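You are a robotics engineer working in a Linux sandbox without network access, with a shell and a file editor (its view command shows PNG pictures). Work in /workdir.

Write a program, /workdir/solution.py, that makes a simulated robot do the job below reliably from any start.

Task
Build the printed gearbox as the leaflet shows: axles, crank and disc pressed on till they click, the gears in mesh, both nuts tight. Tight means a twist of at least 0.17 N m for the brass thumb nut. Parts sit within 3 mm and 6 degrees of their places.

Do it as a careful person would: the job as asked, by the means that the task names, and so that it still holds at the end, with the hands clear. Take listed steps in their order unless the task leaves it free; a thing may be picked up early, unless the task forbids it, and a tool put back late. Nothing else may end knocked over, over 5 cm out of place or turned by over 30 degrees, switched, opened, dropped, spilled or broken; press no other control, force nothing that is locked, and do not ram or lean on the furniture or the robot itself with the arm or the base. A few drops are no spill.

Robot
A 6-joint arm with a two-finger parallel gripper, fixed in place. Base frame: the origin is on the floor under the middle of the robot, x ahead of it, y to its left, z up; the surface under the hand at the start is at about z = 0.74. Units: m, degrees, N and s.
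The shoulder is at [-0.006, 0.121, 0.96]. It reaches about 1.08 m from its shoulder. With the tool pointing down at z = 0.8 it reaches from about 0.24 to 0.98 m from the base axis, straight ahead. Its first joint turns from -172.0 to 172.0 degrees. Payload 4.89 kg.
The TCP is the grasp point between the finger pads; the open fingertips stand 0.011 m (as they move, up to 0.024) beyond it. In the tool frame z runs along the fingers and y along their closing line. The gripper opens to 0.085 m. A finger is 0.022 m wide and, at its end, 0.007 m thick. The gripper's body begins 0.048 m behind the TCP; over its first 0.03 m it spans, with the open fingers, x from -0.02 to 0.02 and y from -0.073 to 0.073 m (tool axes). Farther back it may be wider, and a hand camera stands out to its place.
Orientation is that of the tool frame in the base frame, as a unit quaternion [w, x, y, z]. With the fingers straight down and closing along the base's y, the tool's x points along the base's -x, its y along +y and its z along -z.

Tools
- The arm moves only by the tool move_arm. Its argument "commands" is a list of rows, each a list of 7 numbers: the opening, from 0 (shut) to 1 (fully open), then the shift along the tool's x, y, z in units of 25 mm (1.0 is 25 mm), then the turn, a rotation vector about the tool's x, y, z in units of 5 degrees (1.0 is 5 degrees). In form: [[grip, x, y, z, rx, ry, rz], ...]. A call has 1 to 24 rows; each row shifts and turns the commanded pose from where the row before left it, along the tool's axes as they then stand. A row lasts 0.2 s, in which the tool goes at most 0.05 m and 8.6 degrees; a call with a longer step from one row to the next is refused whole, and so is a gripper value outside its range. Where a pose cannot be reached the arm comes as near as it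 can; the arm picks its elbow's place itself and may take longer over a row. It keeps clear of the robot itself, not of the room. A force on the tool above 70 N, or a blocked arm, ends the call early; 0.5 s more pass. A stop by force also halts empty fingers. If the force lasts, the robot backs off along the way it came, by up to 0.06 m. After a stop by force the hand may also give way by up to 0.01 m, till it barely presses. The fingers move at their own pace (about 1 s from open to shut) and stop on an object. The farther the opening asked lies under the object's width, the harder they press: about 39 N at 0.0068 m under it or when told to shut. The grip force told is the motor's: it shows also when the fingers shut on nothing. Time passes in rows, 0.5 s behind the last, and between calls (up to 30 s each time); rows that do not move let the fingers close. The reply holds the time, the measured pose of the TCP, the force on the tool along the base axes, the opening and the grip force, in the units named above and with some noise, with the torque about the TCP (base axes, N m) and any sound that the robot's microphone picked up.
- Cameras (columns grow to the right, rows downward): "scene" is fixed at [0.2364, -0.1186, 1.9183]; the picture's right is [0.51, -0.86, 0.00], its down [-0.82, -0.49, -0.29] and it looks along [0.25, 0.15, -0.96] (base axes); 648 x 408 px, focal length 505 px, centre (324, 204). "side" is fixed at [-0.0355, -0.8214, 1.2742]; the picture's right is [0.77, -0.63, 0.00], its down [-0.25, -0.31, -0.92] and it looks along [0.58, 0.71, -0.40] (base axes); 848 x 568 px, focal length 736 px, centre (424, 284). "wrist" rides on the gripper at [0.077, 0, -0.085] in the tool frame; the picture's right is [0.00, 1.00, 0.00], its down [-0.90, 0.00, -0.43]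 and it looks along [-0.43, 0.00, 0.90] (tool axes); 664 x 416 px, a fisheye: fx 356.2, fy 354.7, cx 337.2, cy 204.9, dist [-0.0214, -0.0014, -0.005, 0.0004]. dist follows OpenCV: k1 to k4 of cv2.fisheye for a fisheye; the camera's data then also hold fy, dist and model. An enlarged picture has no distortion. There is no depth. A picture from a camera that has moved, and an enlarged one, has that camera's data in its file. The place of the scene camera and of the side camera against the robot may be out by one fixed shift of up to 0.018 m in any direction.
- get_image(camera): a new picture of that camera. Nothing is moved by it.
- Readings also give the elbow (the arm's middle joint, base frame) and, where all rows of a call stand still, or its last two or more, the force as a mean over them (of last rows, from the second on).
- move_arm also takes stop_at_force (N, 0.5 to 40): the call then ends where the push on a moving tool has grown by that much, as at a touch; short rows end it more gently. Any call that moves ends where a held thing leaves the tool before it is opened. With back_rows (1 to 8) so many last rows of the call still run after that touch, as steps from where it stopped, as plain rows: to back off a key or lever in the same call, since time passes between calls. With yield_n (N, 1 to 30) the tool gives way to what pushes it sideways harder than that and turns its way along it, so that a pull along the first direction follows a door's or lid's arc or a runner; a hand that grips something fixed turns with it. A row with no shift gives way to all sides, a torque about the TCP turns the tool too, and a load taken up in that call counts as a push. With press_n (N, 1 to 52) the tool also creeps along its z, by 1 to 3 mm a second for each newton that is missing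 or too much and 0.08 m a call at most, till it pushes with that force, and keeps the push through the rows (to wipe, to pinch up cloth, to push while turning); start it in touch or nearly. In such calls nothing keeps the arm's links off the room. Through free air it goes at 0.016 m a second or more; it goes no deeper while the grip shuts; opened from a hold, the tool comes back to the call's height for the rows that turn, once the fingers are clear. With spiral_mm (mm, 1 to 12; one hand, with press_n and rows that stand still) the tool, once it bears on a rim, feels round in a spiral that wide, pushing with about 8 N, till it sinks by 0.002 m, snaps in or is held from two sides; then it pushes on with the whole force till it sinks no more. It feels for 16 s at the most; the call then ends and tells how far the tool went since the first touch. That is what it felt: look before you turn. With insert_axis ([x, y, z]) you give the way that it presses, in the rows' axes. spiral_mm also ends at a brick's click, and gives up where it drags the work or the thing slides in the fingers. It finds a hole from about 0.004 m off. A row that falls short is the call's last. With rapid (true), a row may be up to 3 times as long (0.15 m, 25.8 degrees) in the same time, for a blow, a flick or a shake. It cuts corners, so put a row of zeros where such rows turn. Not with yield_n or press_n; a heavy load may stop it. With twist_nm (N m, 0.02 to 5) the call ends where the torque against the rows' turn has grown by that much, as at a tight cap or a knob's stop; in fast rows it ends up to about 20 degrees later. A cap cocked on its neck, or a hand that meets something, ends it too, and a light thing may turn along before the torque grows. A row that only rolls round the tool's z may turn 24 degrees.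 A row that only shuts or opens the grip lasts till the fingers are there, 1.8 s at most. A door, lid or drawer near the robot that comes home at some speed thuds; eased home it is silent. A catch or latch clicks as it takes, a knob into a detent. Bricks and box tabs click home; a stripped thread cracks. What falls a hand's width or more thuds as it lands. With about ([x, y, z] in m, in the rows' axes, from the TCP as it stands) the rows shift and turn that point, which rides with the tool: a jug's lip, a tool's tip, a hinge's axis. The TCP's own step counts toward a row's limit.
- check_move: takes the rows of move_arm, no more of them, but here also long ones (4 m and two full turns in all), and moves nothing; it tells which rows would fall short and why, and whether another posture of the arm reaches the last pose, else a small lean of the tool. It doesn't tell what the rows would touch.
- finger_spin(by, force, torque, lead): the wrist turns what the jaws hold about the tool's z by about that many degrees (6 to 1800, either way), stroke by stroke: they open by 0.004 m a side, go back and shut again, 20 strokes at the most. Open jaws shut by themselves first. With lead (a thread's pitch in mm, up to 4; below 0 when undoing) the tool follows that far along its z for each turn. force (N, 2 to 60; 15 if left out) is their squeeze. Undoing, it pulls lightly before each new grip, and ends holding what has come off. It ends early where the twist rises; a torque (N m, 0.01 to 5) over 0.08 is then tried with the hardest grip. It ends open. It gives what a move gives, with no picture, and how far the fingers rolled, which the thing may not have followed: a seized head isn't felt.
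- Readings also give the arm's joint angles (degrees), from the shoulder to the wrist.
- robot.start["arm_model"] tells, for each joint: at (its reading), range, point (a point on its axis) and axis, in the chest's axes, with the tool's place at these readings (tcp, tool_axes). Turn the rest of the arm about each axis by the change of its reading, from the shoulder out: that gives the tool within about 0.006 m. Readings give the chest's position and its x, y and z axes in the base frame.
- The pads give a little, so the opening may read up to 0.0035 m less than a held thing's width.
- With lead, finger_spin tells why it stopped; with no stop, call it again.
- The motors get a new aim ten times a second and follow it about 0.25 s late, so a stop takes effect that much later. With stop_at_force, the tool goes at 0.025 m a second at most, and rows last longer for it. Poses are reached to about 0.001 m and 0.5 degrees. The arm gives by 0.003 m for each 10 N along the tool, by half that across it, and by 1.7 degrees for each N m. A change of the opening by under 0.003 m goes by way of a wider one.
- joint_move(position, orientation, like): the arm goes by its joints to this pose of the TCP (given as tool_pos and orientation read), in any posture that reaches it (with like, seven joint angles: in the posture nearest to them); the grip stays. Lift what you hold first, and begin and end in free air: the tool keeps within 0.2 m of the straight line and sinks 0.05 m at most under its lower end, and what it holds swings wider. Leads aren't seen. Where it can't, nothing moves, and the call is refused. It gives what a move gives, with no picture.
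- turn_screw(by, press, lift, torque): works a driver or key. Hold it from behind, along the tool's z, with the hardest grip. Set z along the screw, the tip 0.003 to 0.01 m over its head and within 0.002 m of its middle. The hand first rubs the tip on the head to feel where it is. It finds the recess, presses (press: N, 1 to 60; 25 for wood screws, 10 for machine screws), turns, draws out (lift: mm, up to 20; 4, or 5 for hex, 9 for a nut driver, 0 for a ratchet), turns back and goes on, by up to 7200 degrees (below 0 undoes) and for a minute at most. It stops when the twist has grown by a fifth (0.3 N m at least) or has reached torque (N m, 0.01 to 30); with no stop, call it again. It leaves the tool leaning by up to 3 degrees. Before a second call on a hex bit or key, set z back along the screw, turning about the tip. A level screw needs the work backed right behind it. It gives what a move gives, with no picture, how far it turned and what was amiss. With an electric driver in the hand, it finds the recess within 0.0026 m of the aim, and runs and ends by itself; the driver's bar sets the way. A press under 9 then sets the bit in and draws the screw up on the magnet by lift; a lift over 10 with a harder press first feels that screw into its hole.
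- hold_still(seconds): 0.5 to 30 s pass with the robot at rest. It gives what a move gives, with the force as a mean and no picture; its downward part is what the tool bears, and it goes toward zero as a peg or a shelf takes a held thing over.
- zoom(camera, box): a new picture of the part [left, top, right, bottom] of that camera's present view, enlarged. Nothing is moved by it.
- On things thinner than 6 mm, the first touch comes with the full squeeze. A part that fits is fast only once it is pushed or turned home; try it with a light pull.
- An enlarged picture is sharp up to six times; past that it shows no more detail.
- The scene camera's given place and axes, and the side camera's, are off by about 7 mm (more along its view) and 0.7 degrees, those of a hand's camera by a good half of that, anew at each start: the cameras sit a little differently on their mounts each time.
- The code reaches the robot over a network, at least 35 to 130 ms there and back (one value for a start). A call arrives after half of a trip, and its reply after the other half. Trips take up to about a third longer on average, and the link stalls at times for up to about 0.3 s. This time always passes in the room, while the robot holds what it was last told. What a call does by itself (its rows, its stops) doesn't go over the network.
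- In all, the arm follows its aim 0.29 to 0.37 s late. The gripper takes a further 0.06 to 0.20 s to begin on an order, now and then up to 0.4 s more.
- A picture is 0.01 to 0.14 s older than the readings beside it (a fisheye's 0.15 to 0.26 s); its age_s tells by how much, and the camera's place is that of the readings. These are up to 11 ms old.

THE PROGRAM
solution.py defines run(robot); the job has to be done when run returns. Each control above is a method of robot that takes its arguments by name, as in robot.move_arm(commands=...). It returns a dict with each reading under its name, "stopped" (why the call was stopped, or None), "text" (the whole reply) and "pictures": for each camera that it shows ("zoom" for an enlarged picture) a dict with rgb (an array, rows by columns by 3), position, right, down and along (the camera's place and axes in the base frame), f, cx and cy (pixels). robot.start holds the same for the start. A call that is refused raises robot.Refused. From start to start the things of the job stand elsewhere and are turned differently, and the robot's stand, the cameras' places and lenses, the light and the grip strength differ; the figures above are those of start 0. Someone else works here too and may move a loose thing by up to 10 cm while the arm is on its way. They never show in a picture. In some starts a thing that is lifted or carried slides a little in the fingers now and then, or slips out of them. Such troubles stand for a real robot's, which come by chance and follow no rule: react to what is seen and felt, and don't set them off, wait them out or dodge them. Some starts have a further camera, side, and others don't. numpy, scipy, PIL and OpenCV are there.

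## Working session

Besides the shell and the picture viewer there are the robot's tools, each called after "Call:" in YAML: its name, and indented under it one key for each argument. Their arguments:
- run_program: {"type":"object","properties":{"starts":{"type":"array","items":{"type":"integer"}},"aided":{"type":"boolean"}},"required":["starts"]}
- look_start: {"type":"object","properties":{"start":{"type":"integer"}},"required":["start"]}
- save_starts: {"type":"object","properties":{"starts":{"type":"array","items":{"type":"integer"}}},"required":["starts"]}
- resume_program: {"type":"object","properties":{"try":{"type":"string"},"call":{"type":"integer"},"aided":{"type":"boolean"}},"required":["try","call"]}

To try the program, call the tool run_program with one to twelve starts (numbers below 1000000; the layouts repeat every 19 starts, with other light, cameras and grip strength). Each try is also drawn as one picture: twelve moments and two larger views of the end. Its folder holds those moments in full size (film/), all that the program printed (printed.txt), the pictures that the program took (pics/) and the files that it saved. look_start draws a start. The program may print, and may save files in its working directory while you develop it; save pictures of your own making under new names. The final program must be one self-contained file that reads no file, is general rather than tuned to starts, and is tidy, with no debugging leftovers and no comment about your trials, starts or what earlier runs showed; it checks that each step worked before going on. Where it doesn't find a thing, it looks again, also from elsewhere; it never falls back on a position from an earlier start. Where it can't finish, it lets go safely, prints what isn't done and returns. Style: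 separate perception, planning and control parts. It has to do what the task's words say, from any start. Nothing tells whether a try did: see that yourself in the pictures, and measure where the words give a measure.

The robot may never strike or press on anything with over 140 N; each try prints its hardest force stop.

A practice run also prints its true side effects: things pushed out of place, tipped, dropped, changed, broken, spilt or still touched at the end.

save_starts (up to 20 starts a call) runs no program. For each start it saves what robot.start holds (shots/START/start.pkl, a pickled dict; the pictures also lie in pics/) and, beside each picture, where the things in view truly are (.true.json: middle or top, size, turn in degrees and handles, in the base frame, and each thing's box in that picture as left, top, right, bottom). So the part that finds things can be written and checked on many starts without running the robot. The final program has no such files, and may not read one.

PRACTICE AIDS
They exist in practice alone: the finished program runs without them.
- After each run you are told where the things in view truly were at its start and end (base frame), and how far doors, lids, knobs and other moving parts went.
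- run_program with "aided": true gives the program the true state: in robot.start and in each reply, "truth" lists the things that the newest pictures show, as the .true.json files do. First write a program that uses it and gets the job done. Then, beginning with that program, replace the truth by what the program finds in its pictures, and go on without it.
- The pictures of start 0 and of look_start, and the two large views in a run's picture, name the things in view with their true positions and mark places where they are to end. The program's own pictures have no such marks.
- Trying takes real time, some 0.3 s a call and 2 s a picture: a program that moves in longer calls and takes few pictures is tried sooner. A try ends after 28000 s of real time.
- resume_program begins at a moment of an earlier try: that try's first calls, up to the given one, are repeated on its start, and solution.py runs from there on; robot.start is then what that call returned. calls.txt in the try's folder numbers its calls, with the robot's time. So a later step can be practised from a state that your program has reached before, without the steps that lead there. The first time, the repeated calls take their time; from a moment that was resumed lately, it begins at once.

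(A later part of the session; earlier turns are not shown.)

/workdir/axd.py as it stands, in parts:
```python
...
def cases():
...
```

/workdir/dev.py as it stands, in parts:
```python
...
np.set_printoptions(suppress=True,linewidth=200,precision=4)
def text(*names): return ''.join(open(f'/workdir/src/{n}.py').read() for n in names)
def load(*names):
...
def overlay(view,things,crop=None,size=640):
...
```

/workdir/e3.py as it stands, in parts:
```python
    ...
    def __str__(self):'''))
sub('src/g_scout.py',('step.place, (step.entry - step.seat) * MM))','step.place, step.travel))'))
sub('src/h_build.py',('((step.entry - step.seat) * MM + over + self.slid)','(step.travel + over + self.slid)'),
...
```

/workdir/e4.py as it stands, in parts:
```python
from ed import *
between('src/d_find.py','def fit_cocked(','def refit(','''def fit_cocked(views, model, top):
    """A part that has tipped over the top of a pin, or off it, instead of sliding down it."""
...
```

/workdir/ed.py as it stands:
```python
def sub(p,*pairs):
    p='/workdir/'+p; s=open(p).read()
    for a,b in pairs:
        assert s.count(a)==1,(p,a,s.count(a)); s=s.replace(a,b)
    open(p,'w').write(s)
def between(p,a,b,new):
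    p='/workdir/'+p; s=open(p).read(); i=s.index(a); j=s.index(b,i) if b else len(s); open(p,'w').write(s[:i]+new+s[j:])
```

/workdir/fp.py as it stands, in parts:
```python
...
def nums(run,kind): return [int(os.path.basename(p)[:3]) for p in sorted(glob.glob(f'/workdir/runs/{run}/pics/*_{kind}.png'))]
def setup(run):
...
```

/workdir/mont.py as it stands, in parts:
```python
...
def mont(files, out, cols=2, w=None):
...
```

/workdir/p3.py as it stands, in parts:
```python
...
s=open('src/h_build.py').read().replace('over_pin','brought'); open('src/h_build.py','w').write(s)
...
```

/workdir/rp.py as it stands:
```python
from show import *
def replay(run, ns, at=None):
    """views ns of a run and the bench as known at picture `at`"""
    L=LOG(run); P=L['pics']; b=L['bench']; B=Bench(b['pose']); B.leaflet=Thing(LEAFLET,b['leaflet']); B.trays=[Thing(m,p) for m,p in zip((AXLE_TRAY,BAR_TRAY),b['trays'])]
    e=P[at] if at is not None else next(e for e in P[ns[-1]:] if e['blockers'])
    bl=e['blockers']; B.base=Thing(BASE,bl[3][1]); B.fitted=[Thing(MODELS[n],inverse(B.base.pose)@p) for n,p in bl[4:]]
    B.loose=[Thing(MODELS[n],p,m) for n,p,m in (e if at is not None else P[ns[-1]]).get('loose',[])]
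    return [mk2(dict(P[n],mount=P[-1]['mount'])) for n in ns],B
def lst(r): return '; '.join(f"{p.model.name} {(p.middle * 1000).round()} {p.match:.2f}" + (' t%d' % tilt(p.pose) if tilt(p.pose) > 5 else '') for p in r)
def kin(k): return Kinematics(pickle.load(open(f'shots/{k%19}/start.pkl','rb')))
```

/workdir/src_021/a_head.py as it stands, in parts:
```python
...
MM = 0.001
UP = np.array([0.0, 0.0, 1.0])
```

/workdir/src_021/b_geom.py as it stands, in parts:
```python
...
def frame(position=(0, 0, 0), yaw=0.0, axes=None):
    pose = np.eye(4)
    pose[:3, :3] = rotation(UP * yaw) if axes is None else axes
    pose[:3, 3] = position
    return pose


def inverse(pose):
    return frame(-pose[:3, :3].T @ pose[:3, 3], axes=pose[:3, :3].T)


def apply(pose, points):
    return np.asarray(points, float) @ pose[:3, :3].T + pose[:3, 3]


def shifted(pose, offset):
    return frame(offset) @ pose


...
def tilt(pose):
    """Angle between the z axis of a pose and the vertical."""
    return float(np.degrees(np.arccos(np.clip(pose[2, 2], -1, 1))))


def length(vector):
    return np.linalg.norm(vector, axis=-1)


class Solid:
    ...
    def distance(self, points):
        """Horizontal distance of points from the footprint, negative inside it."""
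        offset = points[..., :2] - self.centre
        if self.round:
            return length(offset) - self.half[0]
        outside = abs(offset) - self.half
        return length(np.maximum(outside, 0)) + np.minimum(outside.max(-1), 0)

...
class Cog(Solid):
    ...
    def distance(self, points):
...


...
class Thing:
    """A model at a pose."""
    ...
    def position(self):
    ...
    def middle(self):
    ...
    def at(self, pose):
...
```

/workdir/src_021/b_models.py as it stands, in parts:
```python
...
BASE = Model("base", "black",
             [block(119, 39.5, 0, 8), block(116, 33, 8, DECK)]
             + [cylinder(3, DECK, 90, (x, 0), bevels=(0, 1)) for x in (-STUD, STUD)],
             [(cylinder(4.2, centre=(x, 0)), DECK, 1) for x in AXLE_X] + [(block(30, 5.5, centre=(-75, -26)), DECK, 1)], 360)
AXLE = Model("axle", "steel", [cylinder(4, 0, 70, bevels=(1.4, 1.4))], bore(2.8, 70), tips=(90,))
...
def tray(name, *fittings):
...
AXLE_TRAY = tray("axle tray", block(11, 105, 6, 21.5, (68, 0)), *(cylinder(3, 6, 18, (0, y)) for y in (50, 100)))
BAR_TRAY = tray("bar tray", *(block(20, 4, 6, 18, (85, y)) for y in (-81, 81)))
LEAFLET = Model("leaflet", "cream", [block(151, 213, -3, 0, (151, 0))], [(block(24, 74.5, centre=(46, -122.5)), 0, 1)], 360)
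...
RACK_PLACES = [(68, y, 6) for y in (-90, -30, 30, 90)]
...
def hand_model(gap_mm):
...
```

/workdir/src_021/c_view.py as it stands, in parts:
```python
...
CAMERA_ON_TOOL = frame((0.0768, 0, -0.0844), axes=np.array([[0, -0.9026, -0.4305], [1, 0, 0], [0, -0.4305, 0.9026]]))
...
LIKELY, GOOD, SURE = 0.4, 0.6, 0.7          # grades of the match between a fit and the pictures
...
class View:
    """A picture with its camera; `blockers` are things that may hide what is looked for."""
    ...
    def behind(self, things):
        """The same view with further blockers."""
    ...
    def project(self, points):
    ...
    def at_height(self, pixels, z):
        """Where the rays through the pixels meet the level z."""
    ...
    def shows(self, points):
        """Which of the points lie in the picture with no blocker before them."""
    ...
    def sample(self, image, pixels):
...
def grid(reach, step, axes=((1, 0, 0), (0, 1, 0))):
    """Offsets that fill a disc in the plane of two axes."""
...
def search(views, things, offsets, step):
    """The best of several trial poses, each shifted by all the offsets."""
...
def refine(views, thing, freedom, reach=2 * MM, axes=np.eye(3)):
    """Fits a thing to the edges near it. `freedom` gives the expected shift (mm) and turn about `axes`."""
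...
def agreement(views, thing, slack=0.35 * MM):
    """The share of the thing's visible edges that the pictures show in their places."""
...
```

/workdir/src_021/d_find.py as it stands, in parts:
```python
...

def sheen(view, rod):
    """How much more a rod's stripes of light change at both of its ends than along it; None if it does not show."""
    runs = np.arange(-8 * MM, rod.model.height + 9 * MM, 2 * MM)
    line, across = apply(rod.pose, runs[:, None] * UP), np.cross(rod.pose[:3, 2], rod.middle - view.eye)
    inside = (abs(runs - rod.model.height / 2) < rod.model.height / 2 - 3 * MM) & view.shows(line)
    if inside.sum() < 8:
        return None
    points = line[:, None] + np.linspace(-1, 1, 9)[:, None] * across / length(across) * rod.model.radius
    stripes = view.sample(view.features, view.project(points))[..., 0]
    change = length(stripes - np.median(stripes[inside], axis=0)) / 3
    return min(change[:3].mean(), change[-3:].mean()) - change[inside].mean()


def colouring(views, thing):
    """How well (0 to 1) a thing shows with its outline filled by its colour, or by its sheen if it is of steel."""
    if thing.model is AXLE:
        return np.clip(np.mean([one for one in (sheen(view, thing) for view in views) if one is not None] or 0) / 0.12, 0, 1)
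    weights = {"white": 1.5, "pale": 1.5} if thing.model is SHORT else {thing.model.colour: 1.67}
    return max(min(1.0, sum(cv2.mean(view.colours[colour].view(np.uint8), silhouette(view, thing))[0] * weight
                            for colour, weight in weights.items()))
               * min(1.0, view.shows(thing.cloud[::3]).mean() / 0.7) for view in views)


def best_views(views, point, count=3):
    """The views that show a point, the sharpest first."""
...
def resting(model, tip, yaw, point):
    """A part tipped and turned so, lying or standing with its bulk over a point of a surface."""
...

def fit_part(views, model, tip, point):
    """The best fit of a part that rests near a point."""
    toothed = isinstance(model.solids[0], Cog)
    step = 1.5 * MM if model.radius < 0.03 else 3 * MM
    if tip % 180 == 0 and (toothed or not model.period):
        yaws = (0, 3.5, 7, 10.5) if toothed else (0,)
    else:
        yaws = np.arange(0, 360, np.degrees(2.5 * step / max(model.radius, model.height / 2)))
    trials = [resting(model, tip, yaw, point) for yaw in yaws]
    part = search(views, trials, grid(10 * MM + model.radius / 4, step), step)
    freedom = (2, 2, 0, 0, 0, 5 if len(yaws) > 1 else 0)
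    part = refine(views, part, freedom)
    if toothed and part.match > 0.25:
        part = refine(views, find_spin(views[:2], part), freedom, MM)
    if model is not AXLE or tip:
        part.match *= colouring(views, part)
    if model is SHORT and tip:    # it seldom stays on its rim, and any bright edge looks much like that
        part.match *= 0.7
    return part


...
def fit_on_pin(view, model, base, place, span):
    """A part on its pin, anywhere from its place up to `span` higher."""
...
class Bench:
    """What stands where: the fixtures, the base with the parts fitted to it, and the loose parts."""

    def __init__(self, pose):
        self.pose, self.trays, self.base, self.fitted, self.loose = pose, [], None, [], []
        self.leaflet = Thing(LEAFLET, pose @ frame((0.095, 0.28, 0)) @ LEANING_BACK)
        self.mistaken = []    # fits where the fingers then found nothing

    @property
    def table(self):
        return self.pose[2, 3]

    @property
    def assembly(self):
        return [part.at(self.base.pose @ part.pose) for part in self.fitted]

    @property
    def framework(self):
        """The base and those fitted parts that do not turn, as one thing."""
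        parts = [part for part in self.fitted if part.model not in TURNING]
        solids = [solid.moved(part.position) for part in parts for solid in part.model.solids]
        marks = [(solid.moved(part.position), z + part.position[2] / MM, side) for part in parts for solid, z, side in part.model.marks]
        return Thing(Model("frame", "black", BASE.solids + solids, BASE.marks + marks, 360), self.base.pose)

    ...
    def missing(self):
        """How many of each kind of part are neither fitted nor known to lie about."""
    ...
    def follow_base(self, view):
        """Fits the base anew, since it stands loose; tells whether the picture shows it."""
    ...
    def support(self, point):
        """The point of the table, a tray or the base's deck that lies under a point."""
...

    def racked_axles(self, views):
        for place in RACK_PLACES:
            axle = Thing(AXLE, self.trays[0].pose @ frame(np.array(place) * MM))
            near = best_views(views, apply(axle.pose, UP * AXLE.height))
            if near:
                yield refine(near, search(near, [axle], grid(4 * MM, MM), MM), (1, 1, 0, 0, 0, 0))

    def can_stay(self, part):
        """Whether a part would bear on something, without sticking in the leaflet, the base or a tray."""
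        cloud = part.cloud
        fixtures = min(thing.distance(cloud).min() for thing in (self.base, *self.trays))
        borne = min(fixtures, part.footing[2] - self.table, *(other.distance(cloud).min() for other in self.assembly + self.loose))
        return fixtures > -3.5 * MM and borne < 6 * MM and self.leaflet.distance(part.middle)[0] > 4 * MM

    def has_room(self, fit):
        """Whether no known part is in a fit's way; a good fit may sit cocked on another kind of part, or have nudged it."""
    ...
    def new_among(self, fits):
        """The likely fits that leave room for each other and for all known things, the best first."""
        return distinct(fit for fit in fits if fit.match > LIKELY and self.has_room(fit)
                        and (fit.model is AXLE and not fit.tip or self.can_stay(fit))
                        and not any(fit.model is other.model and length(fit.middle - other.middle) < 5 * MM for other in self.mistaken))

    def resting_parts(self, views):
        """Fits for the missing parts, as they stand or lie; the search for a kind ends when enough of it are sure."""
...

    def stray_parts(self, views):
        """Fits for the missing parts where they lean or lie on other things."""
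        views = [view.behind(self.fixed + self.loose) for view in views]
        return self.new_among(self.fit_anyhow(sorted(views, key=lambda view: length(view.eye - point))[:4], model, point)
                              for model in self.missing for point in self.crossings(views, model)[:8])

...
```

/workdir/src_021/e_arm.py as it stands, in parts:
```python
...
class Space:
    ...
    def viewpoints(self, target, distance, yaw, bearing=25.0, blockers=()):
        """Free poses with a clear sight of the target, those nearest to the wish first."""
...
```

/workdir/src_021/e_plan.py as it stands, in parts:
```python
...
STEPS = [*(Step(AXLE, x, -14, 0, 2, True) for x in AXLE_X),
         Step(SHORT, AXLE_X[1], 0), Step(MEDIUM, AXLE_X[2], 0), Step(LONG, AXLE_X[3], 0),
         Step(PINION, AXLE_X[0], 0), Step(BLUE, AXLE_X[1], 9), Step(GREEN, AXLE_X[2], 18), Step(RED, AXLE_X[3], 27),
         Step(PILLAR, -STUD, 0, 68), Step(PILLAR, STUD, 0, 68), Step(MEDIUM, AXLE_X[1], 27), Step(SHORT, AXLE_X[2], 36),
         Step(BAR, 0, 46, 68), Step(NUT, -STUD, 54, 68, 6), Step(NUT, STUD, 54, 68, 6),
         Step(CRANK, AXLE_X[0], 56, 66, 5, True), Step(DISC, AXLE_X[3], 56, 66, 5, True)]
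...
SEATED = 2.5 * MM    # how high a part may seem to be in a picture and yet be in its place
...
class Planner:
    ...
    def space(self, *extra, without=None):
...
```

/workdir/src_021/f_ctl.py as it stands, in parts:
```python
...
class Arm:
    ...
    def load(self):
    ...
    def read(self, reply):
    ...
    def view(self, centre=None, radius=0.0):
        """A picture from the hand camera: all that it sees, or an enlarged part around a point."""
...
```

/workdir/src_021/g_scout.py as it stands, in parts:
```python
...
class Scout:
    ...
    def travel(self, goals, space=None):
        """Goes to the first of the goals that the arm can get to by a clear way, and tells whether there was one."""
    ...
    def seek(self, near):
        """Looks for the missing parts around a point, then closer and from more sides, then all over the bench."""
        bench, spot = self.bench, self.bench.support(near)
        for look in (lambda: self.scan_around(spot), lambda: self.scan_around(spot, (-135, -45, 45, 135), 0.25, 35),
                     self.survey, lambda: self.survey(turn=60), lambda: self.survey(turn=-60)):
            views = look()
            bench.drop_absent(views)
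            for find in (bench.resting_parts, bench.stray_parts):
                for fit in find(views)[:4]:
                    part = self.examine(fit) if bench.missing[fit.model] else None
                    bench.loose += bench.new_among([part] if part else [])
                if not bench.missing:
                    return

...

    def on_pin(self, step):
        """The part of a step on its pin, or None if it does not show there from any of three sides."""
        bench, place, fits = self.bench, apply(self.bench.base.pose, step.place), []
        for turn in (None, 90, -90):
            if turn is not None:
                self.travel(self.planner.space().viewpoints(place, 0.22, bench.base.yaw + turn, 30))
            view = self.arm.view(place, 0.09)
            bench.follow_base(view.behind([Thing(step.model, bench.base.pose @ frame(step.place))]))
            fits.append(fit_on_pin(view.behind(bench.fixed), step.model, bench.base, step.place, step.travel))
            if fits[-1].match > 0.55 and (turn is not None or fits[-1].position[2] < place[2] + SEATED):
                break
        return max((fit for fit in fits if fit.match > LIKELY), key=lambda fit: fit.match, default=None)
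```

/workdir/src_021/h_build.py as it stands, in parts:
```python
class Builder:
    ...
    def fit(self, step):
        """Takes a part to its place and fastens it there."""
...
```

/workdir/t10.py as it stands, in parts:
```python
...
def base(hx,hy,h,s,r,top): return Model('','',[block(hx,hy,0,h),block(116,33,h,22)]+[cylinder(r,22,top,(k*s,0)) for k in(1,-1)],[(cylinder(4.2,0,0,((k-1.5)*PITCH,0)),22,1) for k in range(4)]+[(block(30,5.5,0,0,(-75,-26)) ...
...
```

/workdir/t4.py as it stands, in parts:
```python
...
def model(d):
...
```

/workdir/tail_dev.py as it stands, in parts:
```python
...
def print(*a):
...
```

View /workdir/v/a.png

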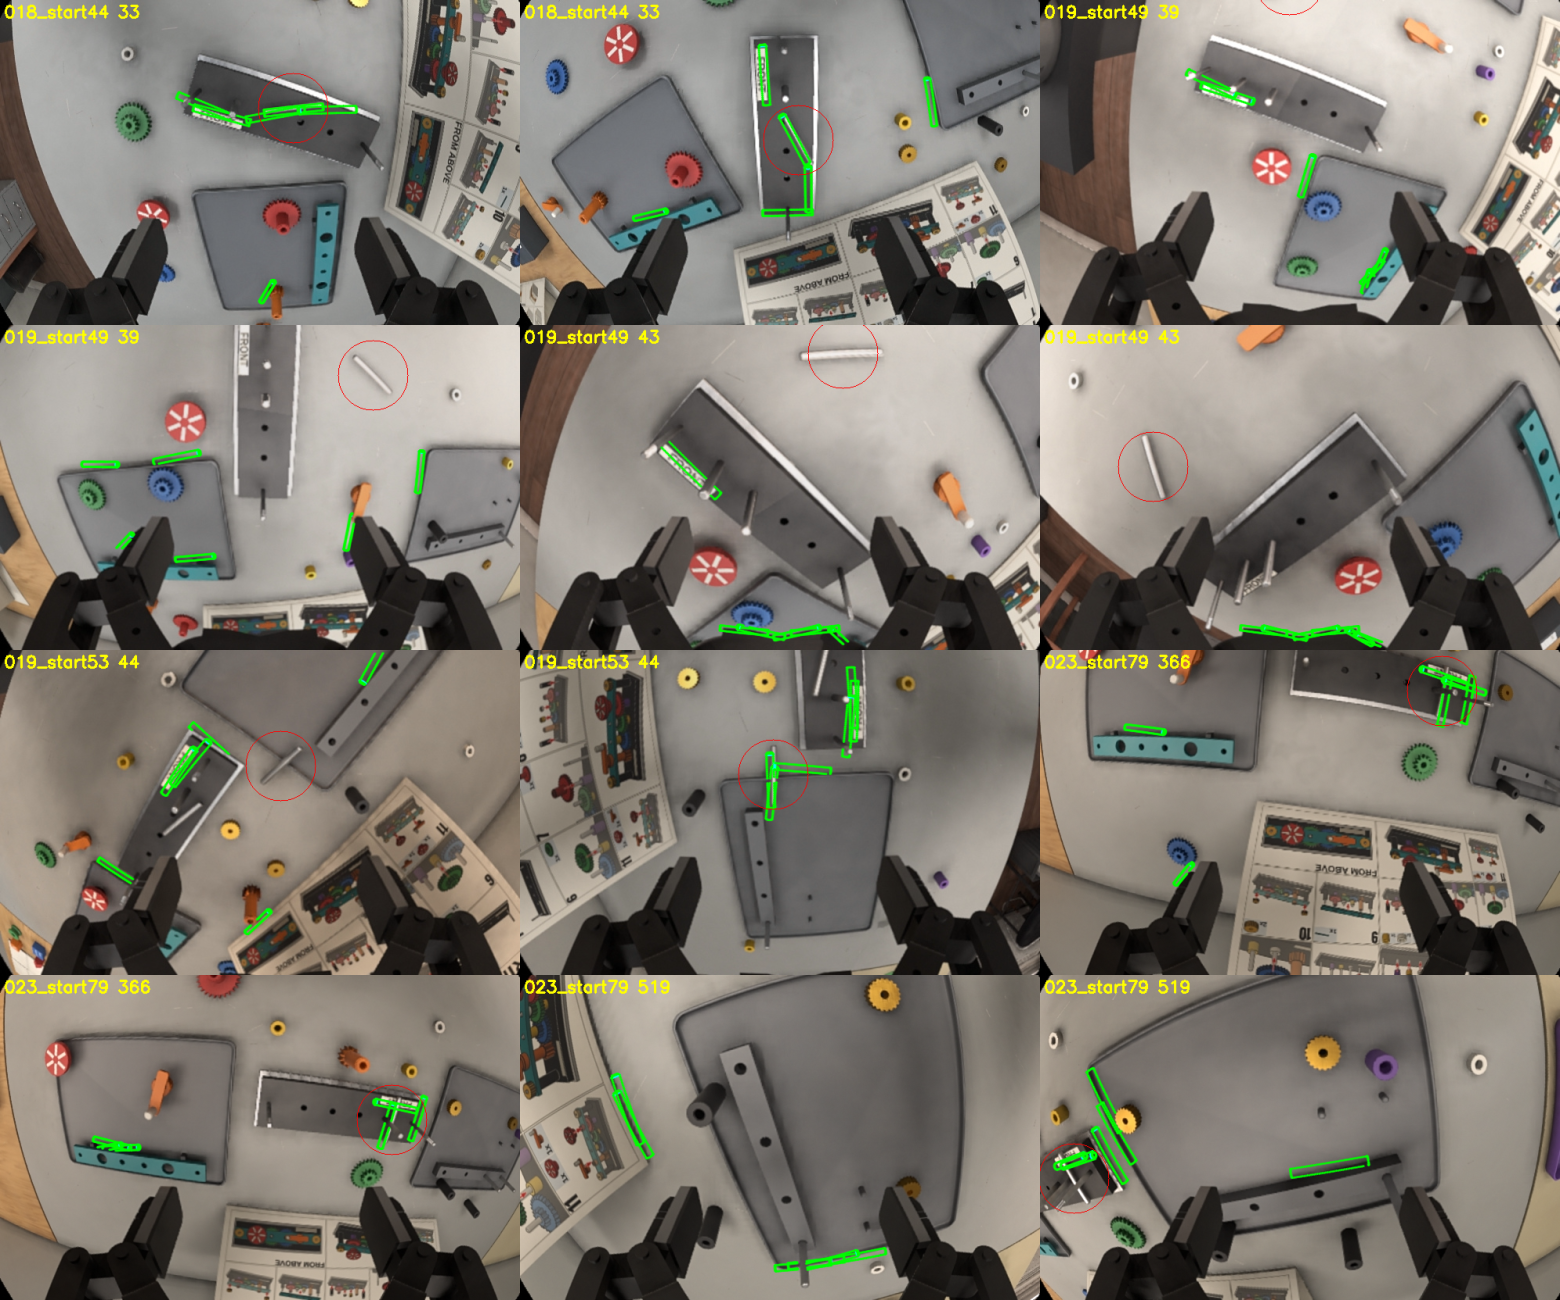

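```bash
cd /workdir && cat ed.py && cat > e5.py <<'EOF'
from ed import *
between('src/d_find.py','def sheen(view, rod):','def colouring(views, thing):','''def sheen(view, rod, reach=0):
    """How much more a rod's stripes of light change at both of its ends than along it; NaN if it does not show.

    One figure for each shift of the rod along itself, in steps of 2 mm, up to `reach` steps either way."""
    count = round(rod.model.height / (2 * MM))
    line = apply(rod.pose, np.arange(-4 - reach, count + 5 + reach)[:, None] * UP * 2 * MM)
    across = np.cross(rod.pose[:3, 2], rod.middle - view.eye)
    points = line[:, None] + np.linspace(-1, 1, 9)[:, None] * across / length(across) * rod.model.radius
    shown, stripes, figures = view.shows(line), view.sample(view.features, view.project(points))[..., 0], []
    for first in range(2 * reach + 1):
        inside = first + 6 + np.flatnonzero(shown[first + 6:first + count + 3])
        if len(inside) < 8:
            figures.append(np.nan)
            continue
        change = length(stripes - np.median(stripes[inside], axis=0)) / 3
        figures.append(min(change[end:end + 3].mean() for end in (first, first + count + 6)) - change[inside].mean())
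    return np.array(figures)


def mean_sheen(views, rod, reach=0):
    return np.ma.masked_invalid([sheen(view, rod, reach) for view in views]).mean(0).filled(0)


''')
sub('src/d_find.py',
("""        return np.clip(np.mean([one for one in (sheen(view, thing) for view in views) if one is not None] or 0) / 0.12, 0, 1)
""","""        return np.clip(mean_sheen(views, thing)[0] / 0.12, 0, 1)
"""),
('''def fit_part(views, model, tip, point):
    """The best fit of a part that rests near a point."""
''','''def fit_lying_axle(views, point):
    """An axle that lies near a point. Its highlights mislead and its ends are faint, so several fits are slid along and compared."""
    offsets, fits = grid(10 * MM, 1.5 * MM), []
    rough = [search(views, [resting(AXLE, 90, yaw, point)], offsets, 1.5 * MM) for yaw in range(0, 180, 4)]
    for axle in sorted(rough, key=lambda fit: -fit.match)[:5]:
        axle = refine(views, axle, (2, 2, 0, 0, 0, 5))
        run = (mean_sheen(views, axle, 14).argmax() - 14) * 2 * MM
        fits += [axle, refine(views, axle.at(axle.pose @ frame(UP * run)), (2, 2, 0, 0, 0, 5))]
    for axle in fits:
        axle.match *= colouring(views, axle)
    return max(fits, key=lambda fit: fit.match)


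def fit_part(views, model, tip, point):
    """The best fit of a part that rests near a point."""
    if model is AXLE and tip:
        return fit_lying_axle(views, point)
'''),
("    if model is not AXLE or tip:\n        part.match *= colouring(views, part)","    if model is not AXLE:\n        part.match *= colouring(views, part)"))
EOF
python e5.py; cat > t97.py <<'EOF'
from axd import *
for name,vs,B,tr in cases():
    if not any(v.shows(tr.middle[None])[0] for v in vs): continue
    t=time.time(); r=B.resting_parts(vs); r=[f for f in r if f.model is AXLE]
    print(name,' '.join((f'*{f.match:.2f}*({length(f.middle-tr.middle)*1000:.0f})' if length(f.middle-tr.middle)<.015 else f'{f.match:.2f}({length(f.middle-tr.middle):.2f})') for f in r),'%.0fs'%(time.time()-t),flush=True)
EOF
(python t97.py > new.txt &) ; mkdir -p old && cp src_021/*.py old/ && sed 's#/workdir/src/#/workdir/src_021/#' dev.py > old/dev.py && cd old && python -c "
import sys; sys.path[:0]=['/workdir/old']; sys.path.append('/workdir'); import dev, os; os.chdir('/workdir'); exec(open('/workdir/t97.py').read())" ; cd ..; sleep 100; echo NEW; cat new.txt
```

```text
def sub(p,*pairs):
    p='/workdir/'+p; s=open(p).read()
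    for a,b in pairs:
        assert s.count(a)==1,(p,a,s.count(a)); s=s.replace(a,b)
    open(p,'w').write(s)
def between(p,a,b,new):
    p='/workdir/'+p; s=open(p).read(); i=s.index(a); j=s.index(b,i) if b else len(s); open(p,'w').write(s[:i]+new+s[j:])
016_start1 55 *0.76*(1) 0.66(0.44) 5s
018_start39 46 *0.79*(1) 0.53(0.18) 2s
018_start44 33 *0.51*(2) 0.46(0.12) 0.40(0.30) 11s
019_start49 39 0.50(0.21) *0.42*(2) 13s
019_start49 43 0.59(0.17) *0.58*(1) 15s
019_start53 44 *0.62*(11) 0.44(0.35) 0.43(0.08) 13s
020_start17 58 *0.63*(2) 0.43(0.30) 0.42(0.15) 13s
023_start79 366 0.80(0.34) *0.58*(2) 0.48(0.78) 28s
023_start79 406 0.69(0.74) 0.61(0.53) 0.53(0.31) 0.47(0.30) 0.46(0.38) 28s
023_start79 440 0.55(0.45) 0.48(0.34) 0.47(0.12) 0.45(0.18) 24s
023_start79 505 0.65(0.37) 0.59(0.24) 0.51(0.02) 8s
023_start79 519 0.55(0.39) 0.50(0.36) 0.44(0.02) 15s
023_start79 659 0.51(0.37) 0.47(0.18) 0.43(0.19) 10s
023_start79 676  13s
NEW
016_start1 55 *0.77*(0) 0.70(0.44) 0.45(0.11) 8s
018_start39 46 *0.79*(1) 0.55(0.18) 4s
018_start44 33 *0.65*(2) 0.53(0.09) 0.52(0.21) 0.47(0.12) 0.47(0.13) 0.46(0.17) 0.42(0.28) 0.42(0.22) 0.41(0.21) 0.40(0.30) 19s
019_start49 39 0.53(0.40) 0.51(0.21) 0.50(0.32) *0.44*(2) 21s
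019_start49 43 *0.70*(2) 0.59(0.17) 0.46(0.35) 0.44(0.44) 0.44(0.16) 23s
019_start53 44 *0.62*(11) 0.59(0.38) 0.53(0.12) 0.51(0.36) 0.50(0.45) 0.45(0.23) 0.45(0.29) 0.44(0.08) 0.43(0.32) 0.40(0.31) 22s
020_start17 58 *0.63*(2) 0.51(0.12) 0.48(0.28) 0.47(0.12) 0.46(0.20) 0.45(0.15) 0.44(0.30) 0.42(0.04) 22s
023_start79 366 0.81(0.34) *0.61*(1) 0.49(0.19) 0.48(0.35) 0.48(0.78) 0.47(0.68) 0.45(0.10) 0.45(0.34) 0.44(0.69) 0.41(0.25) 0.40(0.52) 44s
023_start79 406 0.69(0.74) 0.65(0.53) 0.64(0.19) *0.59*(1) 0.56(0.12) 0.52(0.18) 0.52(0.31) 0.49(0.32) 0.47(0.38) 0.44(0.27) 0.44(0.29) 0.44(0.05) 0.42(0.13) 0.41(0.39) 0.40(0.78) 0.40(0.34) 46s
023_start79 440 0.62(0.42) 0.60(0.45) 0.57(0.18) 0.55(0.04) 0.53(0.28) 0.50(0.17) 0.49(0.39) 0.46(0.12) 0.46(0.77) 0.45(0.11) 0.42(0.35) 0.41(0.73) 43s
023_start79 505 0.67(0.37) 0.60(0.25) *0.55*(15) 0.49(0.06) 0.42(0.11) 15s
023_start79 519 *0.56*(0) 0.55(0.35) 0.55(0.39) 0.45(0.12) 0.42(0.05) 27s
```

```bash
cd /workdir && cat >> axd.py <<'EOF'
def mkV(run,n,M):
    p=glob.glob(f'/workdir/runs/{run}/pics/{n:03d}_*.png')[-1]; d=json.load(open(p[:-3]+'json')); d['rgb']=cv2.imread(p)[:,:,::-1].copy()
    v=View(d,M); v.blockers=[Thing(hand_model(85),v.stated@inverse(CAMERA_ON_TOOL))]; v.n=n; return v
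def closeups():
    """(name, views, bench, point, truth)"""
    for run,t,groups in pickle.load(open('axcases.pkl','rb')):
        P=LOG(run)['pics']; e=[e for e in P if abs(e['t']-t)<0.06 and e['things']][-1]; tr=Thing(AXLE,e['things'][0][1])
        ns=[x['n'] for x in P[groups[0][0]:e['n']] if 'close_up' in x['tag']]; G=[]
        for n in ns:
            (v,),B=replay(run,[n],n); p=v.at_height((v.size-1)/2,B.table+.012); p=v.at_height((v.size-1)/2,B.support(p)[2]+.004)
            v.n=n
            if G and length(G[-1][3]-p)<.02 and len(G[-1][1])<3: G[-1][1].append(v)
            else: G.append([run,[v],B,p,tr])
        yield from G
    run='023_start79'; B0,M=fp.setup(run); G=[]
    for n in fp.nums(run,'zoom'):
        if n<326 or 477<n<505 or 571<n<605: continue
        B=Bench(B0.pose); B.leaflet=Thing(LEAFLET,B0.leaflet.pose); B.trays=[Thing(m,t.pose) for m,t in zip((AXLE_TRAY,BAR_TRAY),B0.trays)]; B.base=Thing(BASE,shifted(B0.base.pose,(-.0006,0,0)))
        B.loose=[Thing(MODELS[p.model.name],p.pose,p.match) for p in B0.loose if p.model.name!='axle']
        k=1 if n<500 else 2 if n<600 else 3
        B.fitted=[Thing(AXLE,frame(s.place)) for s in STEPS[:k]]; B.loose+=[Thing(AXLE,B.trays[0].pose@frame(np.array(p)*MM),.5) for p in RACK_PLACES[k+1:]]
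        v=mkV(run,n,M); p=v.at_height((v.size-1)/2,B.table+.012); p=v.at_height((v.size-1)/2,B.support(p)[2]+.004)
        if G and length(G[-1][3]-p)<.02 and len(G[-1][1])<3: G[-1][1].append(v)
        else: G.append([run,[v],B,p,resting(AXLE,90,B.base.yaw+90,apply(B.base.pose,(-.0685,-.001,.022)))])
    yield from G
EOF
cat > t98.py <<'EOF'
from axd import *
ims=[]
for run,vs,B,p,tr in closeups():
    vb=[v.behind(B.fixed+[x for x in B.loose if length(x.middle-p)>.03 or x.model is not AXLE]) for v in vs]
    fs=[fit_part(vb[:k+1],AXLE,90,B.support(p)) for k in range(len(vb))]; f=fs[-1]; true=length(f.middle-tr.middle)<.015
    print(run,[v.n for v in vs],'TRUE' if true else '    ',[round(float(x.match),2) for x in fs],'sheen',np.round([np.ravel(sheen(v,f) or 0)[0] for v in vb],2),'agree',np.round([agreement([v],f) for v in vb],2))
    if f.match>.33 or true:
        im=overlay(vb[-1],[f]); cv2.putText(im,f'{run[-2:]} {vs[0].n} {f.match:.2f}',(5,30),0,1,(0,255,255),2); ims.append(im)
mont(ims[:24],'v/a.png',6,260)
EOF
python t98.py
```

```text
016_start1 [58, 59, 60] TRUE [0.88, 0.84, 0.85] sheen [0.17 0.36 0.25] agree [0.87 0.82 0.81]
016_start1 [61] TRUE [0.77] sheen [0.33] agree [0.77]
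018_start39 [49, 50, 51] TRUE [0.51, 0.49, 0.8] sheen [0.36 0.43 0.41] agree [0.73 0.88 0.76]
018_start39 [52, 53, 54] TRUE [0.58, 0.8, 0.81] sheen [0.36 0.41 0.41] agree [0.72 0.88 0.8 ]
018_start44 [36, 37, 38] TRUE [0.76, 0.83, 0.83] sheen [0.39 0.4  0.41] agree [0.86 0.75 0.83]
018_start44 [39] TRUE [0.75] sheen [0.39] agree [0.75]
019_start49 [42]      [0.48] sheen [0.25] agree [0.48]
019_start49 [47, 48, 49]      [0.47, 0.42, 0.39] sheen [0.16 0.21 0.36] agree [0.27 0.38 0.53]
019_start49 [50, 51, 52] TRUE [0.8, 0.86, 0.73] sheen [0.25 0.24 0.26] agree [0.83 0.64 0.68]
019_start49 [53, 54] TRUE [0.8, 0.82] sheen [0.27 0.25] agree [0.79 0.83]
019_start53 [47, 48, 49]      [0.64, 0.42, 0.37] sheen [0.22 0.26 0.08] agree [0.39 0.28 0.41]
019_start53 [50, 51, 52] TRUE [0.62, 0.52, 0.29] sheen [ 0.22 -0.03  0.11] agree [0.47 0.3  0.24]
020_start17 [43, 44]      [0.46, 0.32] sheen [0.1  0.34] agree [0.06 0.53]
020_start17 [45, 46, 47] TRUE [0.66, 0.68, 0.55] sheen [0.37 0.3  0.37] agree [0.66 0.62 0.32]
020_start17 [48, 49]      [0.49, 0.32] sheen [0.17 0.14] agree [0.35 0.29]
020_start17 [54]      [0.43] sheen [0.29] agree [0.43]
020_start17 [55, 56, 57] TRUE [0.73, 0.66, 0.66] sheen [0.4  0.31 0.4 ] agree [0.7  0.6  0.67]
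020_start17 [61, 62, 63] TRUE [0.77, 0.65, 0.67] sheen [0.4  0.32 0.41] agree [0.65 0.61 0.73]
020_start17 [64] TRUE [0.59] sheen [0.31] agree [0.59]
023_start79 [326] TRUE [0.56] sheen [0.31] agree [0.56]
023_start79 [328]      [0.46] sheen [0.14] agree [0.46]
023_start79 [338, 341, 343]      [0.0, 0.0, 0.02] sheen [ nan 0.01 0.01] agree [0.51 0.01 0.01]
023_start79 [345]      [0.49] sheen [0.19] agree [0.49]
023_start79 [347, 349]      [0.44, 0.36] sheen [0.24 0.11] agree [0.3  0.41]
023_start79 [352]      [0.45] sheen [0.07] agree [0.81]
023_start79 [363]      [0.0] sheen [nan] agree [0.91]
023_start79 [391, 393, 396]      [0.41, 0.39, 0.29] sheen [ 0.07 -0.    0.35] agree [0.48 0.37 0.05]
023_start79 [399] TRUE [0.85] sheen [0.38] agree [0.85]
023_start79 [402]      [0.2] sheen [0.05] agree [0.46]
023_start79 [426]      [0.16] sheen [0.05] agree [0.37]
023_start79 [428, 430, 432]      [0.0, 0.18, 0.25] sheen [ nan 0.09  nan] agree [0.32 0.21 0.44]
023_start79 [434]      [0.37] sheen [0.49] agree [0.37]
023_start79 [436]      [0.39] sheen [0.43] agree [0.39]
023_start79 [465]      [0.05] sheen [0.08] agree [0.07]
023_start79 [468]      [0.52] sheen [0.13] agree [0.52]
023_start79 [471]      [0.45] sheen [0.22] agree [0.45]
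023_start79 [474, 477]      [0.52, 0.49] sheen [0.29 0.19] agree [0.47 0.49]
023_start79 [513, 515]      [0.33, 0.24] sheen [0.08 0.11] agree [0.28 0.34]
023_start79 [517] TRUE [0.48] sheen [0.27] agree [0.48]
023_start79 [528]      [0.26] sheen [0.1] agree [0.31]
023_start79 [531]      [0.3] sheen [0.08] agree [0.47]
023_start79 [533, 535, 562] TRUE [0.47, 0.41, 0.43] sheen [0.28 0.23 0.31] agree [0.47 0.31 0.46]
023_start79 [565, 567]      [0.24, 0.09] sheen [0.05 0.08] agree [0.02 0.34]
023_start79 [569, 571]      [0.33, 0.49] sheen [0.23 0.23] agree [0.58 0.4 ]
023_start79 [606]      [0.75] sheen [0.13] agree [0.75]
023_start79 [617, 619, 621]      [0.2, 0.01, 0.05] sheen [ nan 0.03 0.02] agree [0.49 0.02 0.  ]
023_start79 [623, 625, 627]      [0.18, 0.23, 0.22] sheen [ nan 0.35  nan] agree [0.24 0.26 0.1 ]
023_start79 [629, 631, 633]      [0.34, 0.17, 0.13] sheen [0.09 0.31 0.01] agree [0.3  0.01 0.08]
023_start79 [645, 647, 649]      [0.14, 0.18, 0.1] sheen [0.24 0.36 0.03] agree [0.13 0.12 0.05]
023_start79 [651, 653, 655]      [0.43, 0.36, 0.25] sheen [0.46 0.3  0.27] agree [0.36 0.26 0.13]
023_start79 [665]      [0.39] sheen [0.25] agree [0.39]
023_start79 [667, 669]      [0.53, 0.42] sheen [0.19 0.42] agree [0.37 0.46]
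023_start79 [671, 673]      [0.07, 0.11] sheen [0.04  nan] agree [0.   0.51]
023_start79 [684]      [0.6] sheen [0.28] agree [0.6]
023_start79 [707, 709, 711]      [0.6, 0.3, 0.32] sheen [0.25 0.35 0.04] agree [0.56 0.1  0.29]
023_start79 [715, 717]      [0.18, 0.1] sheen [0.07 0.04] agree [0.36 0.08]
023_start79 [745, 747, 749]      [0.01, 0.08, 0.08] sheen [ nan 0.02 0.03] agree [0.47 0.44 0.  ]
023_start79 [775, 777] TRUE [0.84, 0.72] sheen [0.35 0.28] agree [0.82 0.59]
023_start79 [780, 782, 784]      [0.49, 0.35, 0.29] sheen [0.26 0.21 0.29] agree [0.55 0.26 0.03]
023_start79 [786, 788]      [0.36, 0.23] sheen [0.2  0.09] agree [0.16 0.29]
023_start79 [791, 793, 795]      [0.52, 0.41, 0.25] sheen [0.06 0.2  0.17] agree [0.3  0.22 0.22]
023_start79 [797, 799, 801]      [0.23, 0.12, 0.19] sheen [0.06 0.   0.23] agree [0.32 0.09 0.28]
```

View /workdir/v/a.png

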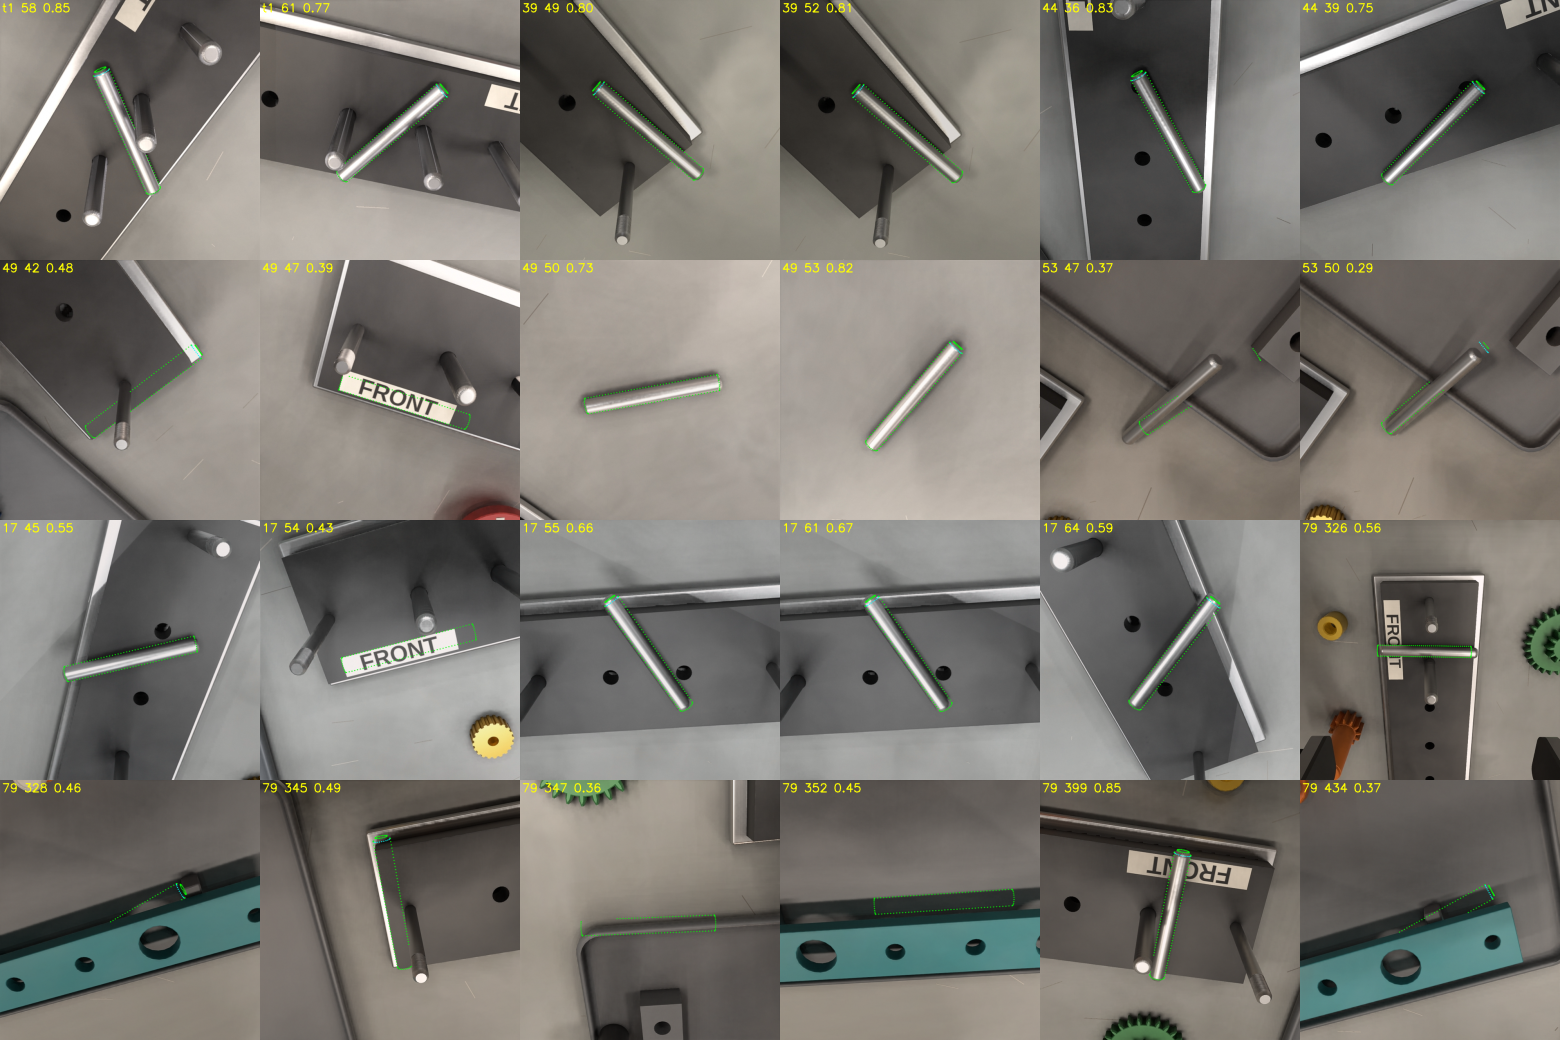

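```bash
cd /workdir && cat > t99.py <<'EOF'
from axd import *
def ridge(view,rod):
    line=apply(rod.pose,np.arange(2,34)[:,None]*UP*2*MM); across=np.cross(rod.pose[:3,2],rod.middle-view.eye)
    points=line[:,None]+np.linspace(-1,1,9)[:,None]*across/length(across)*rod.model.radius
    sh=view.shows(line)
    if sh.sum()<8: return np.nan
    p=np.median(view.sample(view.features,view.project(points))[...,0][sh],axis=0); k=p.argmax()
    return p[k]-max(p[:k+1].min(),p[k:].min())
T=[];F=[]
for run,vs,B,p,tr in closeups():
    vb=[v.behind(B.fixed+[x for x in B.loose if length(x.middle-p)>.03 or x.model is not AXLE]) for v in vs]
    f=fit_part(vb,AXLE,90,B.support(p)); true=length(f.middle-tr.middle)<.015
    if true: T.append((round(f.match,2),np.round([ridge(v,tr if tilt(tr.pose)<85 else f) for v in vb],2)))
    elif f.match>.3: F.append((round(f.match,2),np.round([ridge(v,f) for v in vb],2)))
print('TRUE',*[f'{a} {b}' for a,b in T],sep='; '); print('FALSE',*[f'{a} {b}' for a,b in F],sep='; ')
for name,vs,B,tr in cases():
    if name.split()[1] not in ('33','39','43','44','58','366','406','519'): continue
    r=[f for f in B.resting_parts(vs) if f.model is AXLE and f.tip]; vb=[v.behind(B.fixed+B.loose) for v in vs]
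    print(name,' '.join(('*' if length(f.middle-tr.middle)<.015 else '')+f'{f.match:.2f}/{np.nanmean([ridge(v,f) for v in best_views(vb,f.middle)]):.2f}' for f in r),flush=True)
EOF
python t99.py 2>&1 | grep -v Warn; grep -n "anyhow\|stray" runs/019_start53/trace.txt | head -5 | cut -c1-150
```

```text
  print(name,' '.join(('*' if length(f.middle-tr.middle)<.015 else '')+f'{f.match:.2f}/{np.nanmean([ridge(v,f) for v in best_views(vb,f.middle)]):.2f}' for f in r),flush=True)
TRUE; 0.85 [0.89 1.17 0.82]; 0.77 [1.18]; 0.8 [0.86 0.85 1.1 ]; 0.81 [0.84 0.88 1.1 ]; 0.83 [1.18 1.04 1.23]; 0.75 [1.04]; 0.73 [0.56 0.77 0.44]; 0.82 [0.49 0.8 ]; 0.29 [0.54 0.96 0.42]; 0.55 [0.72 1.06 0.86]; 0.66 [0.68 1.06 0.68]; 0.67 [0.72 1.09 0.6 ]; 0.59 [1.03]; 0.56 [0.84]; 0.85 [1.17]; 0.48 [0.43]; 0.43 [0.42 0.69 0.51]; 0.72 [1.06 0.9 ]
FALSE; 0.48 [0.]; 0.39 [0.   0.   0.37]; 0.37 [0.19 0.   0.13]; 0.32 [0.6  0.02]; 0.32 [0.57 0.11]; 0.43 [0.]; 0.46 [0.32]; 0.49 [0.]; 0.36 [0. 0.]; 0.45 [0.]; 0.37 [0.]; 0.39 [0.]; 0.52 [0.]; 0.45 [0.]; 0.49 [0.31 0.1 ]; 0.3 [0.]; 0.49 [0. 0.]; 0.75 [0.39]; 0.39 [0.2]; 0.42 [0.48 0.  ]; 0.6 [0.]; 0.32 [0. 0. 0.]
018_start44 33 *0.65/0.43 0.53/0.04 0.52/nan 0.47/0.00 0.47/0.04 0.46/0.00 0.42/nan 0.42/0.00 0.41/nan
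019_start49 39 0.53/nan 0.51/0.00 0.50/0.00 *0.44/0.18
019_start49 43 *0.70/0.28 0.59/0.07 0.46/0.00 0.44/nan 0.44/0.06
019_start53 44 *0.62/0.30 0.59/0.00 0.53/0.00 0.51/0.00 0.50/0.00 0.45/0.00 0.45/0.01 0.44/0.00 0.43/0.00 0.40/0.00
020_start17 58 *0.63/0.32 0.51/nan 0.48/0.00 0.47/0.01 0.46/0.00 0.45/0.00 0.44/0.00 0.42/0.01
023_start79 366 0.81/0.00 *0.61/0.43 0.49/0.16 0.48/0.00 0.48/0.02 0.47/0.00 0.45/0.00 0.45/0.00 0.44/0.00 0.41/nan 0.40/nan
023_start79 406 0.69/0.00 0.65/0.00 0.64/0.30 *0.59/0.40 0.56/0.00 0.52/0.02 0.52/0.00 0.49/nan 0.47/0.00 0.44/0.00 0.44/nan 0.44/0.03 0.42/0.01 0.41/0.00 0.40/0.00 0.40/0.00
023_start79 519 *0.56/0.27 0.55/0.00 0.55/0.09 0.45/0.00 0.42/0.01
182:  272.9  anyhow 2s axle [736.5 174.7 740.8] yaw -52.9 tilt 68.9 m 0.85
191:  290.3  anyhow 3s axle [736.3 174.8 741.2] yaw -52.7 tilt 68.8 m 0.82
295:  444.9  anyhow 2s axle [713.   87.2 743. ] yaw -75.6 tilt 90.0 m 0.01
344:  548.1  anyhow 2s axle [712.9  88.1 743. ] yaw -75.5 tilt 90.0 m 0.01
391:  650.3  anyhow 3s axle [713.   92.4 743. ] yaw -77.5 tilt 90.0 m 0.01
```

```bash
cd /workdir && cat > e6.py <<'EOF'
from ed import *
between('src/d_find.py','def sheen(view, rod, reach=0):','def mean_sheen','''def sheen(view, rod, reach=0):
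    """How plainly a bright stripe runs along a rod and stops at both of its ends; NaN if the rod does not show.

    There is one figure for each shift of the rod along itself, in steps of 2 mm, up to `reach` steps either way."""
    count = round(rod.model.height / (2 * MM))
    line = apply(rod.pose, np.arange(-4 - reach, count + 5 + reach)[:, None] * UP * 2 * MM)
    across = np.cross(rod.pose[:3, 2], rod.middle - view.eye)
    points = line[:, None] + np.linspace(-1, 1, 9)[:, None] * across / length(across) * rod.model.radius
    shown, stripes = view.shows(line), view.sample(view.features, view.project(points))[..., 0]
    figures = np.full(2 * reach + 1, np.nan)
    for first in range(len(figures)):
        inside = first + 6 + np.flatnonzero(shown[first + 6:first + count + 3])
        if len(inside) >= 8:
            profile = np.median(stripes[inside], axis=0)
            change, peak = length(stripes - profile) / 3, profile.argmax()
            ridge = profile[peak] - max(profile[:peak + 1].min(), profile[peak:].min())
            ends = min(change[end:end + 3].mean() for end in (first, first + count + 6))
            figures[first] = (ends - change[inside].mean()) * min(1.0, ridge / 0.18)
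    return figures


''')
sub('src/d_find.py',
('''    def racked_axles(self, views):
        for place in RACK_PLACES:
            axle = Thing(AXLE, self.trays[0].pose @ frame(np.array(place) * MM))
            near''','''    @property
    def rack(self):
        """An axle in each place of the rack."""
        return [Thing(AXLE, self.trays[0].pose @ frame(np.array(place) * MM)) for place in RACK_PLACES]

    def racked_axles(self, views):
        for axle in self.rack:
            near'''),
('''        """Whether a part would bear on something, without sticking in the leaflet, the base or a tray."""
        cloud = part.cloud
''','''        """Whether a part would bear on something, without sticking in the leaflet, the base or a tray."""
        if part.model is AXLE and not part.tip and any(length(part.middle - axle.middle) < 8 * MM for axle in self.rack):
            return True
        if part.model is AXLE and self.base.distance(part.middle)[0] < 2 * MM:    # that is a stud
            return False
        cloud = part.cloud
'''),
('''fit.match > LIKELY and self.has_room(fit)
                        and (fit.model is AXLE and not fit.tip or self.can_stay(fit))
''','''fit.match > LIKELY and self.has_room(fit) and self.can_stay(fit)
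'''),
('''    def stray_parts(self, views):
''','''    def landed_axles(self, views, point):
        """Fits for a missing axle that has come down on its end close to a point."""
        views, fits = [view.behind(self.fixed + self.loose) for view in views], []
        for offset in grid(30 * MM, 15 * MM) if self.missing[AXLE] else ():
            ground = self.support(point + offset)
            near = best_views(views, ground + UP * AXLE.height)
            if len(near) > 1:
                fits.append(fit_part(near, AXLE, 0, ground))
        return self.new_among(filter(self.bears, fits))

    def stray_parts(self, views):
'''))
sub('src/g_scout.py',
('''            for find in (bench.resting_parts, bench.stray_parts):
                for fit in find(views)[:4]:
''','''            for find in (lambda: bench.resting_parts(views) + bench.landed_axles(views, spot), lambda: bench.stray_parts(views)):
                for fit in sorted(find(), key=lambda fit: 0.3 * length(fit.middle - spot) - fit.match)[:4]:
'''))
between('src/g_scout.py','    def on_pin(self, step):',None,'''    def on_pin(self, step):
        """The part of a step on its pin: plainly in its place, or at one height from two sides. None if it is not there."""
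        bench, place, earlier = self.bench, apply(self.bench.base.pose, step.place), []
        for turn in (None, 90, -90):
            if turn is not None:
                self.travel(self.planner.space().viewpoints(place, 0.22, bench.base.yaw + turn, 30))
            view = self.arm.view(place, 0.09)
            bench.follow_base(view.behind([Thing(step.model, bench.base.pose @ frame(step.place))]))
            fit = fit_on_pin(view.behind(bench.fixed), step.model, bench.base, step.place, step.travel)
            if fit.match > 0.55 and fit.position[2] < place[2] + SEATED:
                return fit
            for other in earlier:
                worse, better = sorted((fit, other), key=lambda fit: fit.match)
                if worse.match > 0.33 and better.match > LIKELY and abs(fit.position[2] - other.position[2]) < 3 * MM:
                    return better
            earlier.append(fit)
        return None
''')
EOF
python e6.py; sed -n '/def choose/,/def move_aside/p' src/h_build.py; python t97.py
```

```text
    def choose(self, step):
        """A grip on a loose part for the step; None if a part had first to be brought into the open."""
        bench, awkward = self.bench, []
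        if bench.missing[step.model]:
            self.scout.seek(self.last_seen)
        parts = [part for part in bench.loose if part.model is step.model]
        if not parts:
            raise Impasse(f"no {step.model.name} was found")
        for part in sorted(parts, key=self.planner.urgency):
            self.last_seen, part = part.middle, self.scout.revisit(part) if part in bench.loose else None
            if part is None:
                raise Mishap("it is no longer where it was")
            grip = self.planner.grip(part, step)
            if grip is not None:
                return grip
            awkward.append(part)
        if not any(map(self.move_aside, awkward)):
            raise Mishap("it cannot be gripped where it lies")
        return None

    def move_aside(self, part):
016_start1 55 *0.77*(0) 9s
018_start39 46 *0.79*(1) 0.55(0.18) 4s
018_start44 33 *0.65*(2) 0.44(0.09) 0.40(0.30) 20s
019_start49 39  22s
019_start49 43 *0.70*(2) 0.55(0.16) 24s
019_start53 44 *0.62*(11) 0.44(0.12) 22s
020_start17 58 *0.63*(2) 22s
023_start79 366 *0.61*(1) 0.44(0.18) 0.43(0.78) 45s
023_start79 406 0.64(0.19) *0.59*(1) 47s
023_start79 440 *0.40*(12) 39s
023_start79 505 0.51(0.05) 13s
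023_start79 519 *0.56*(0) 22s
023_start79 659 0.47(0.18) 0.45(0.15) 16s
023_start79 676  22s
```

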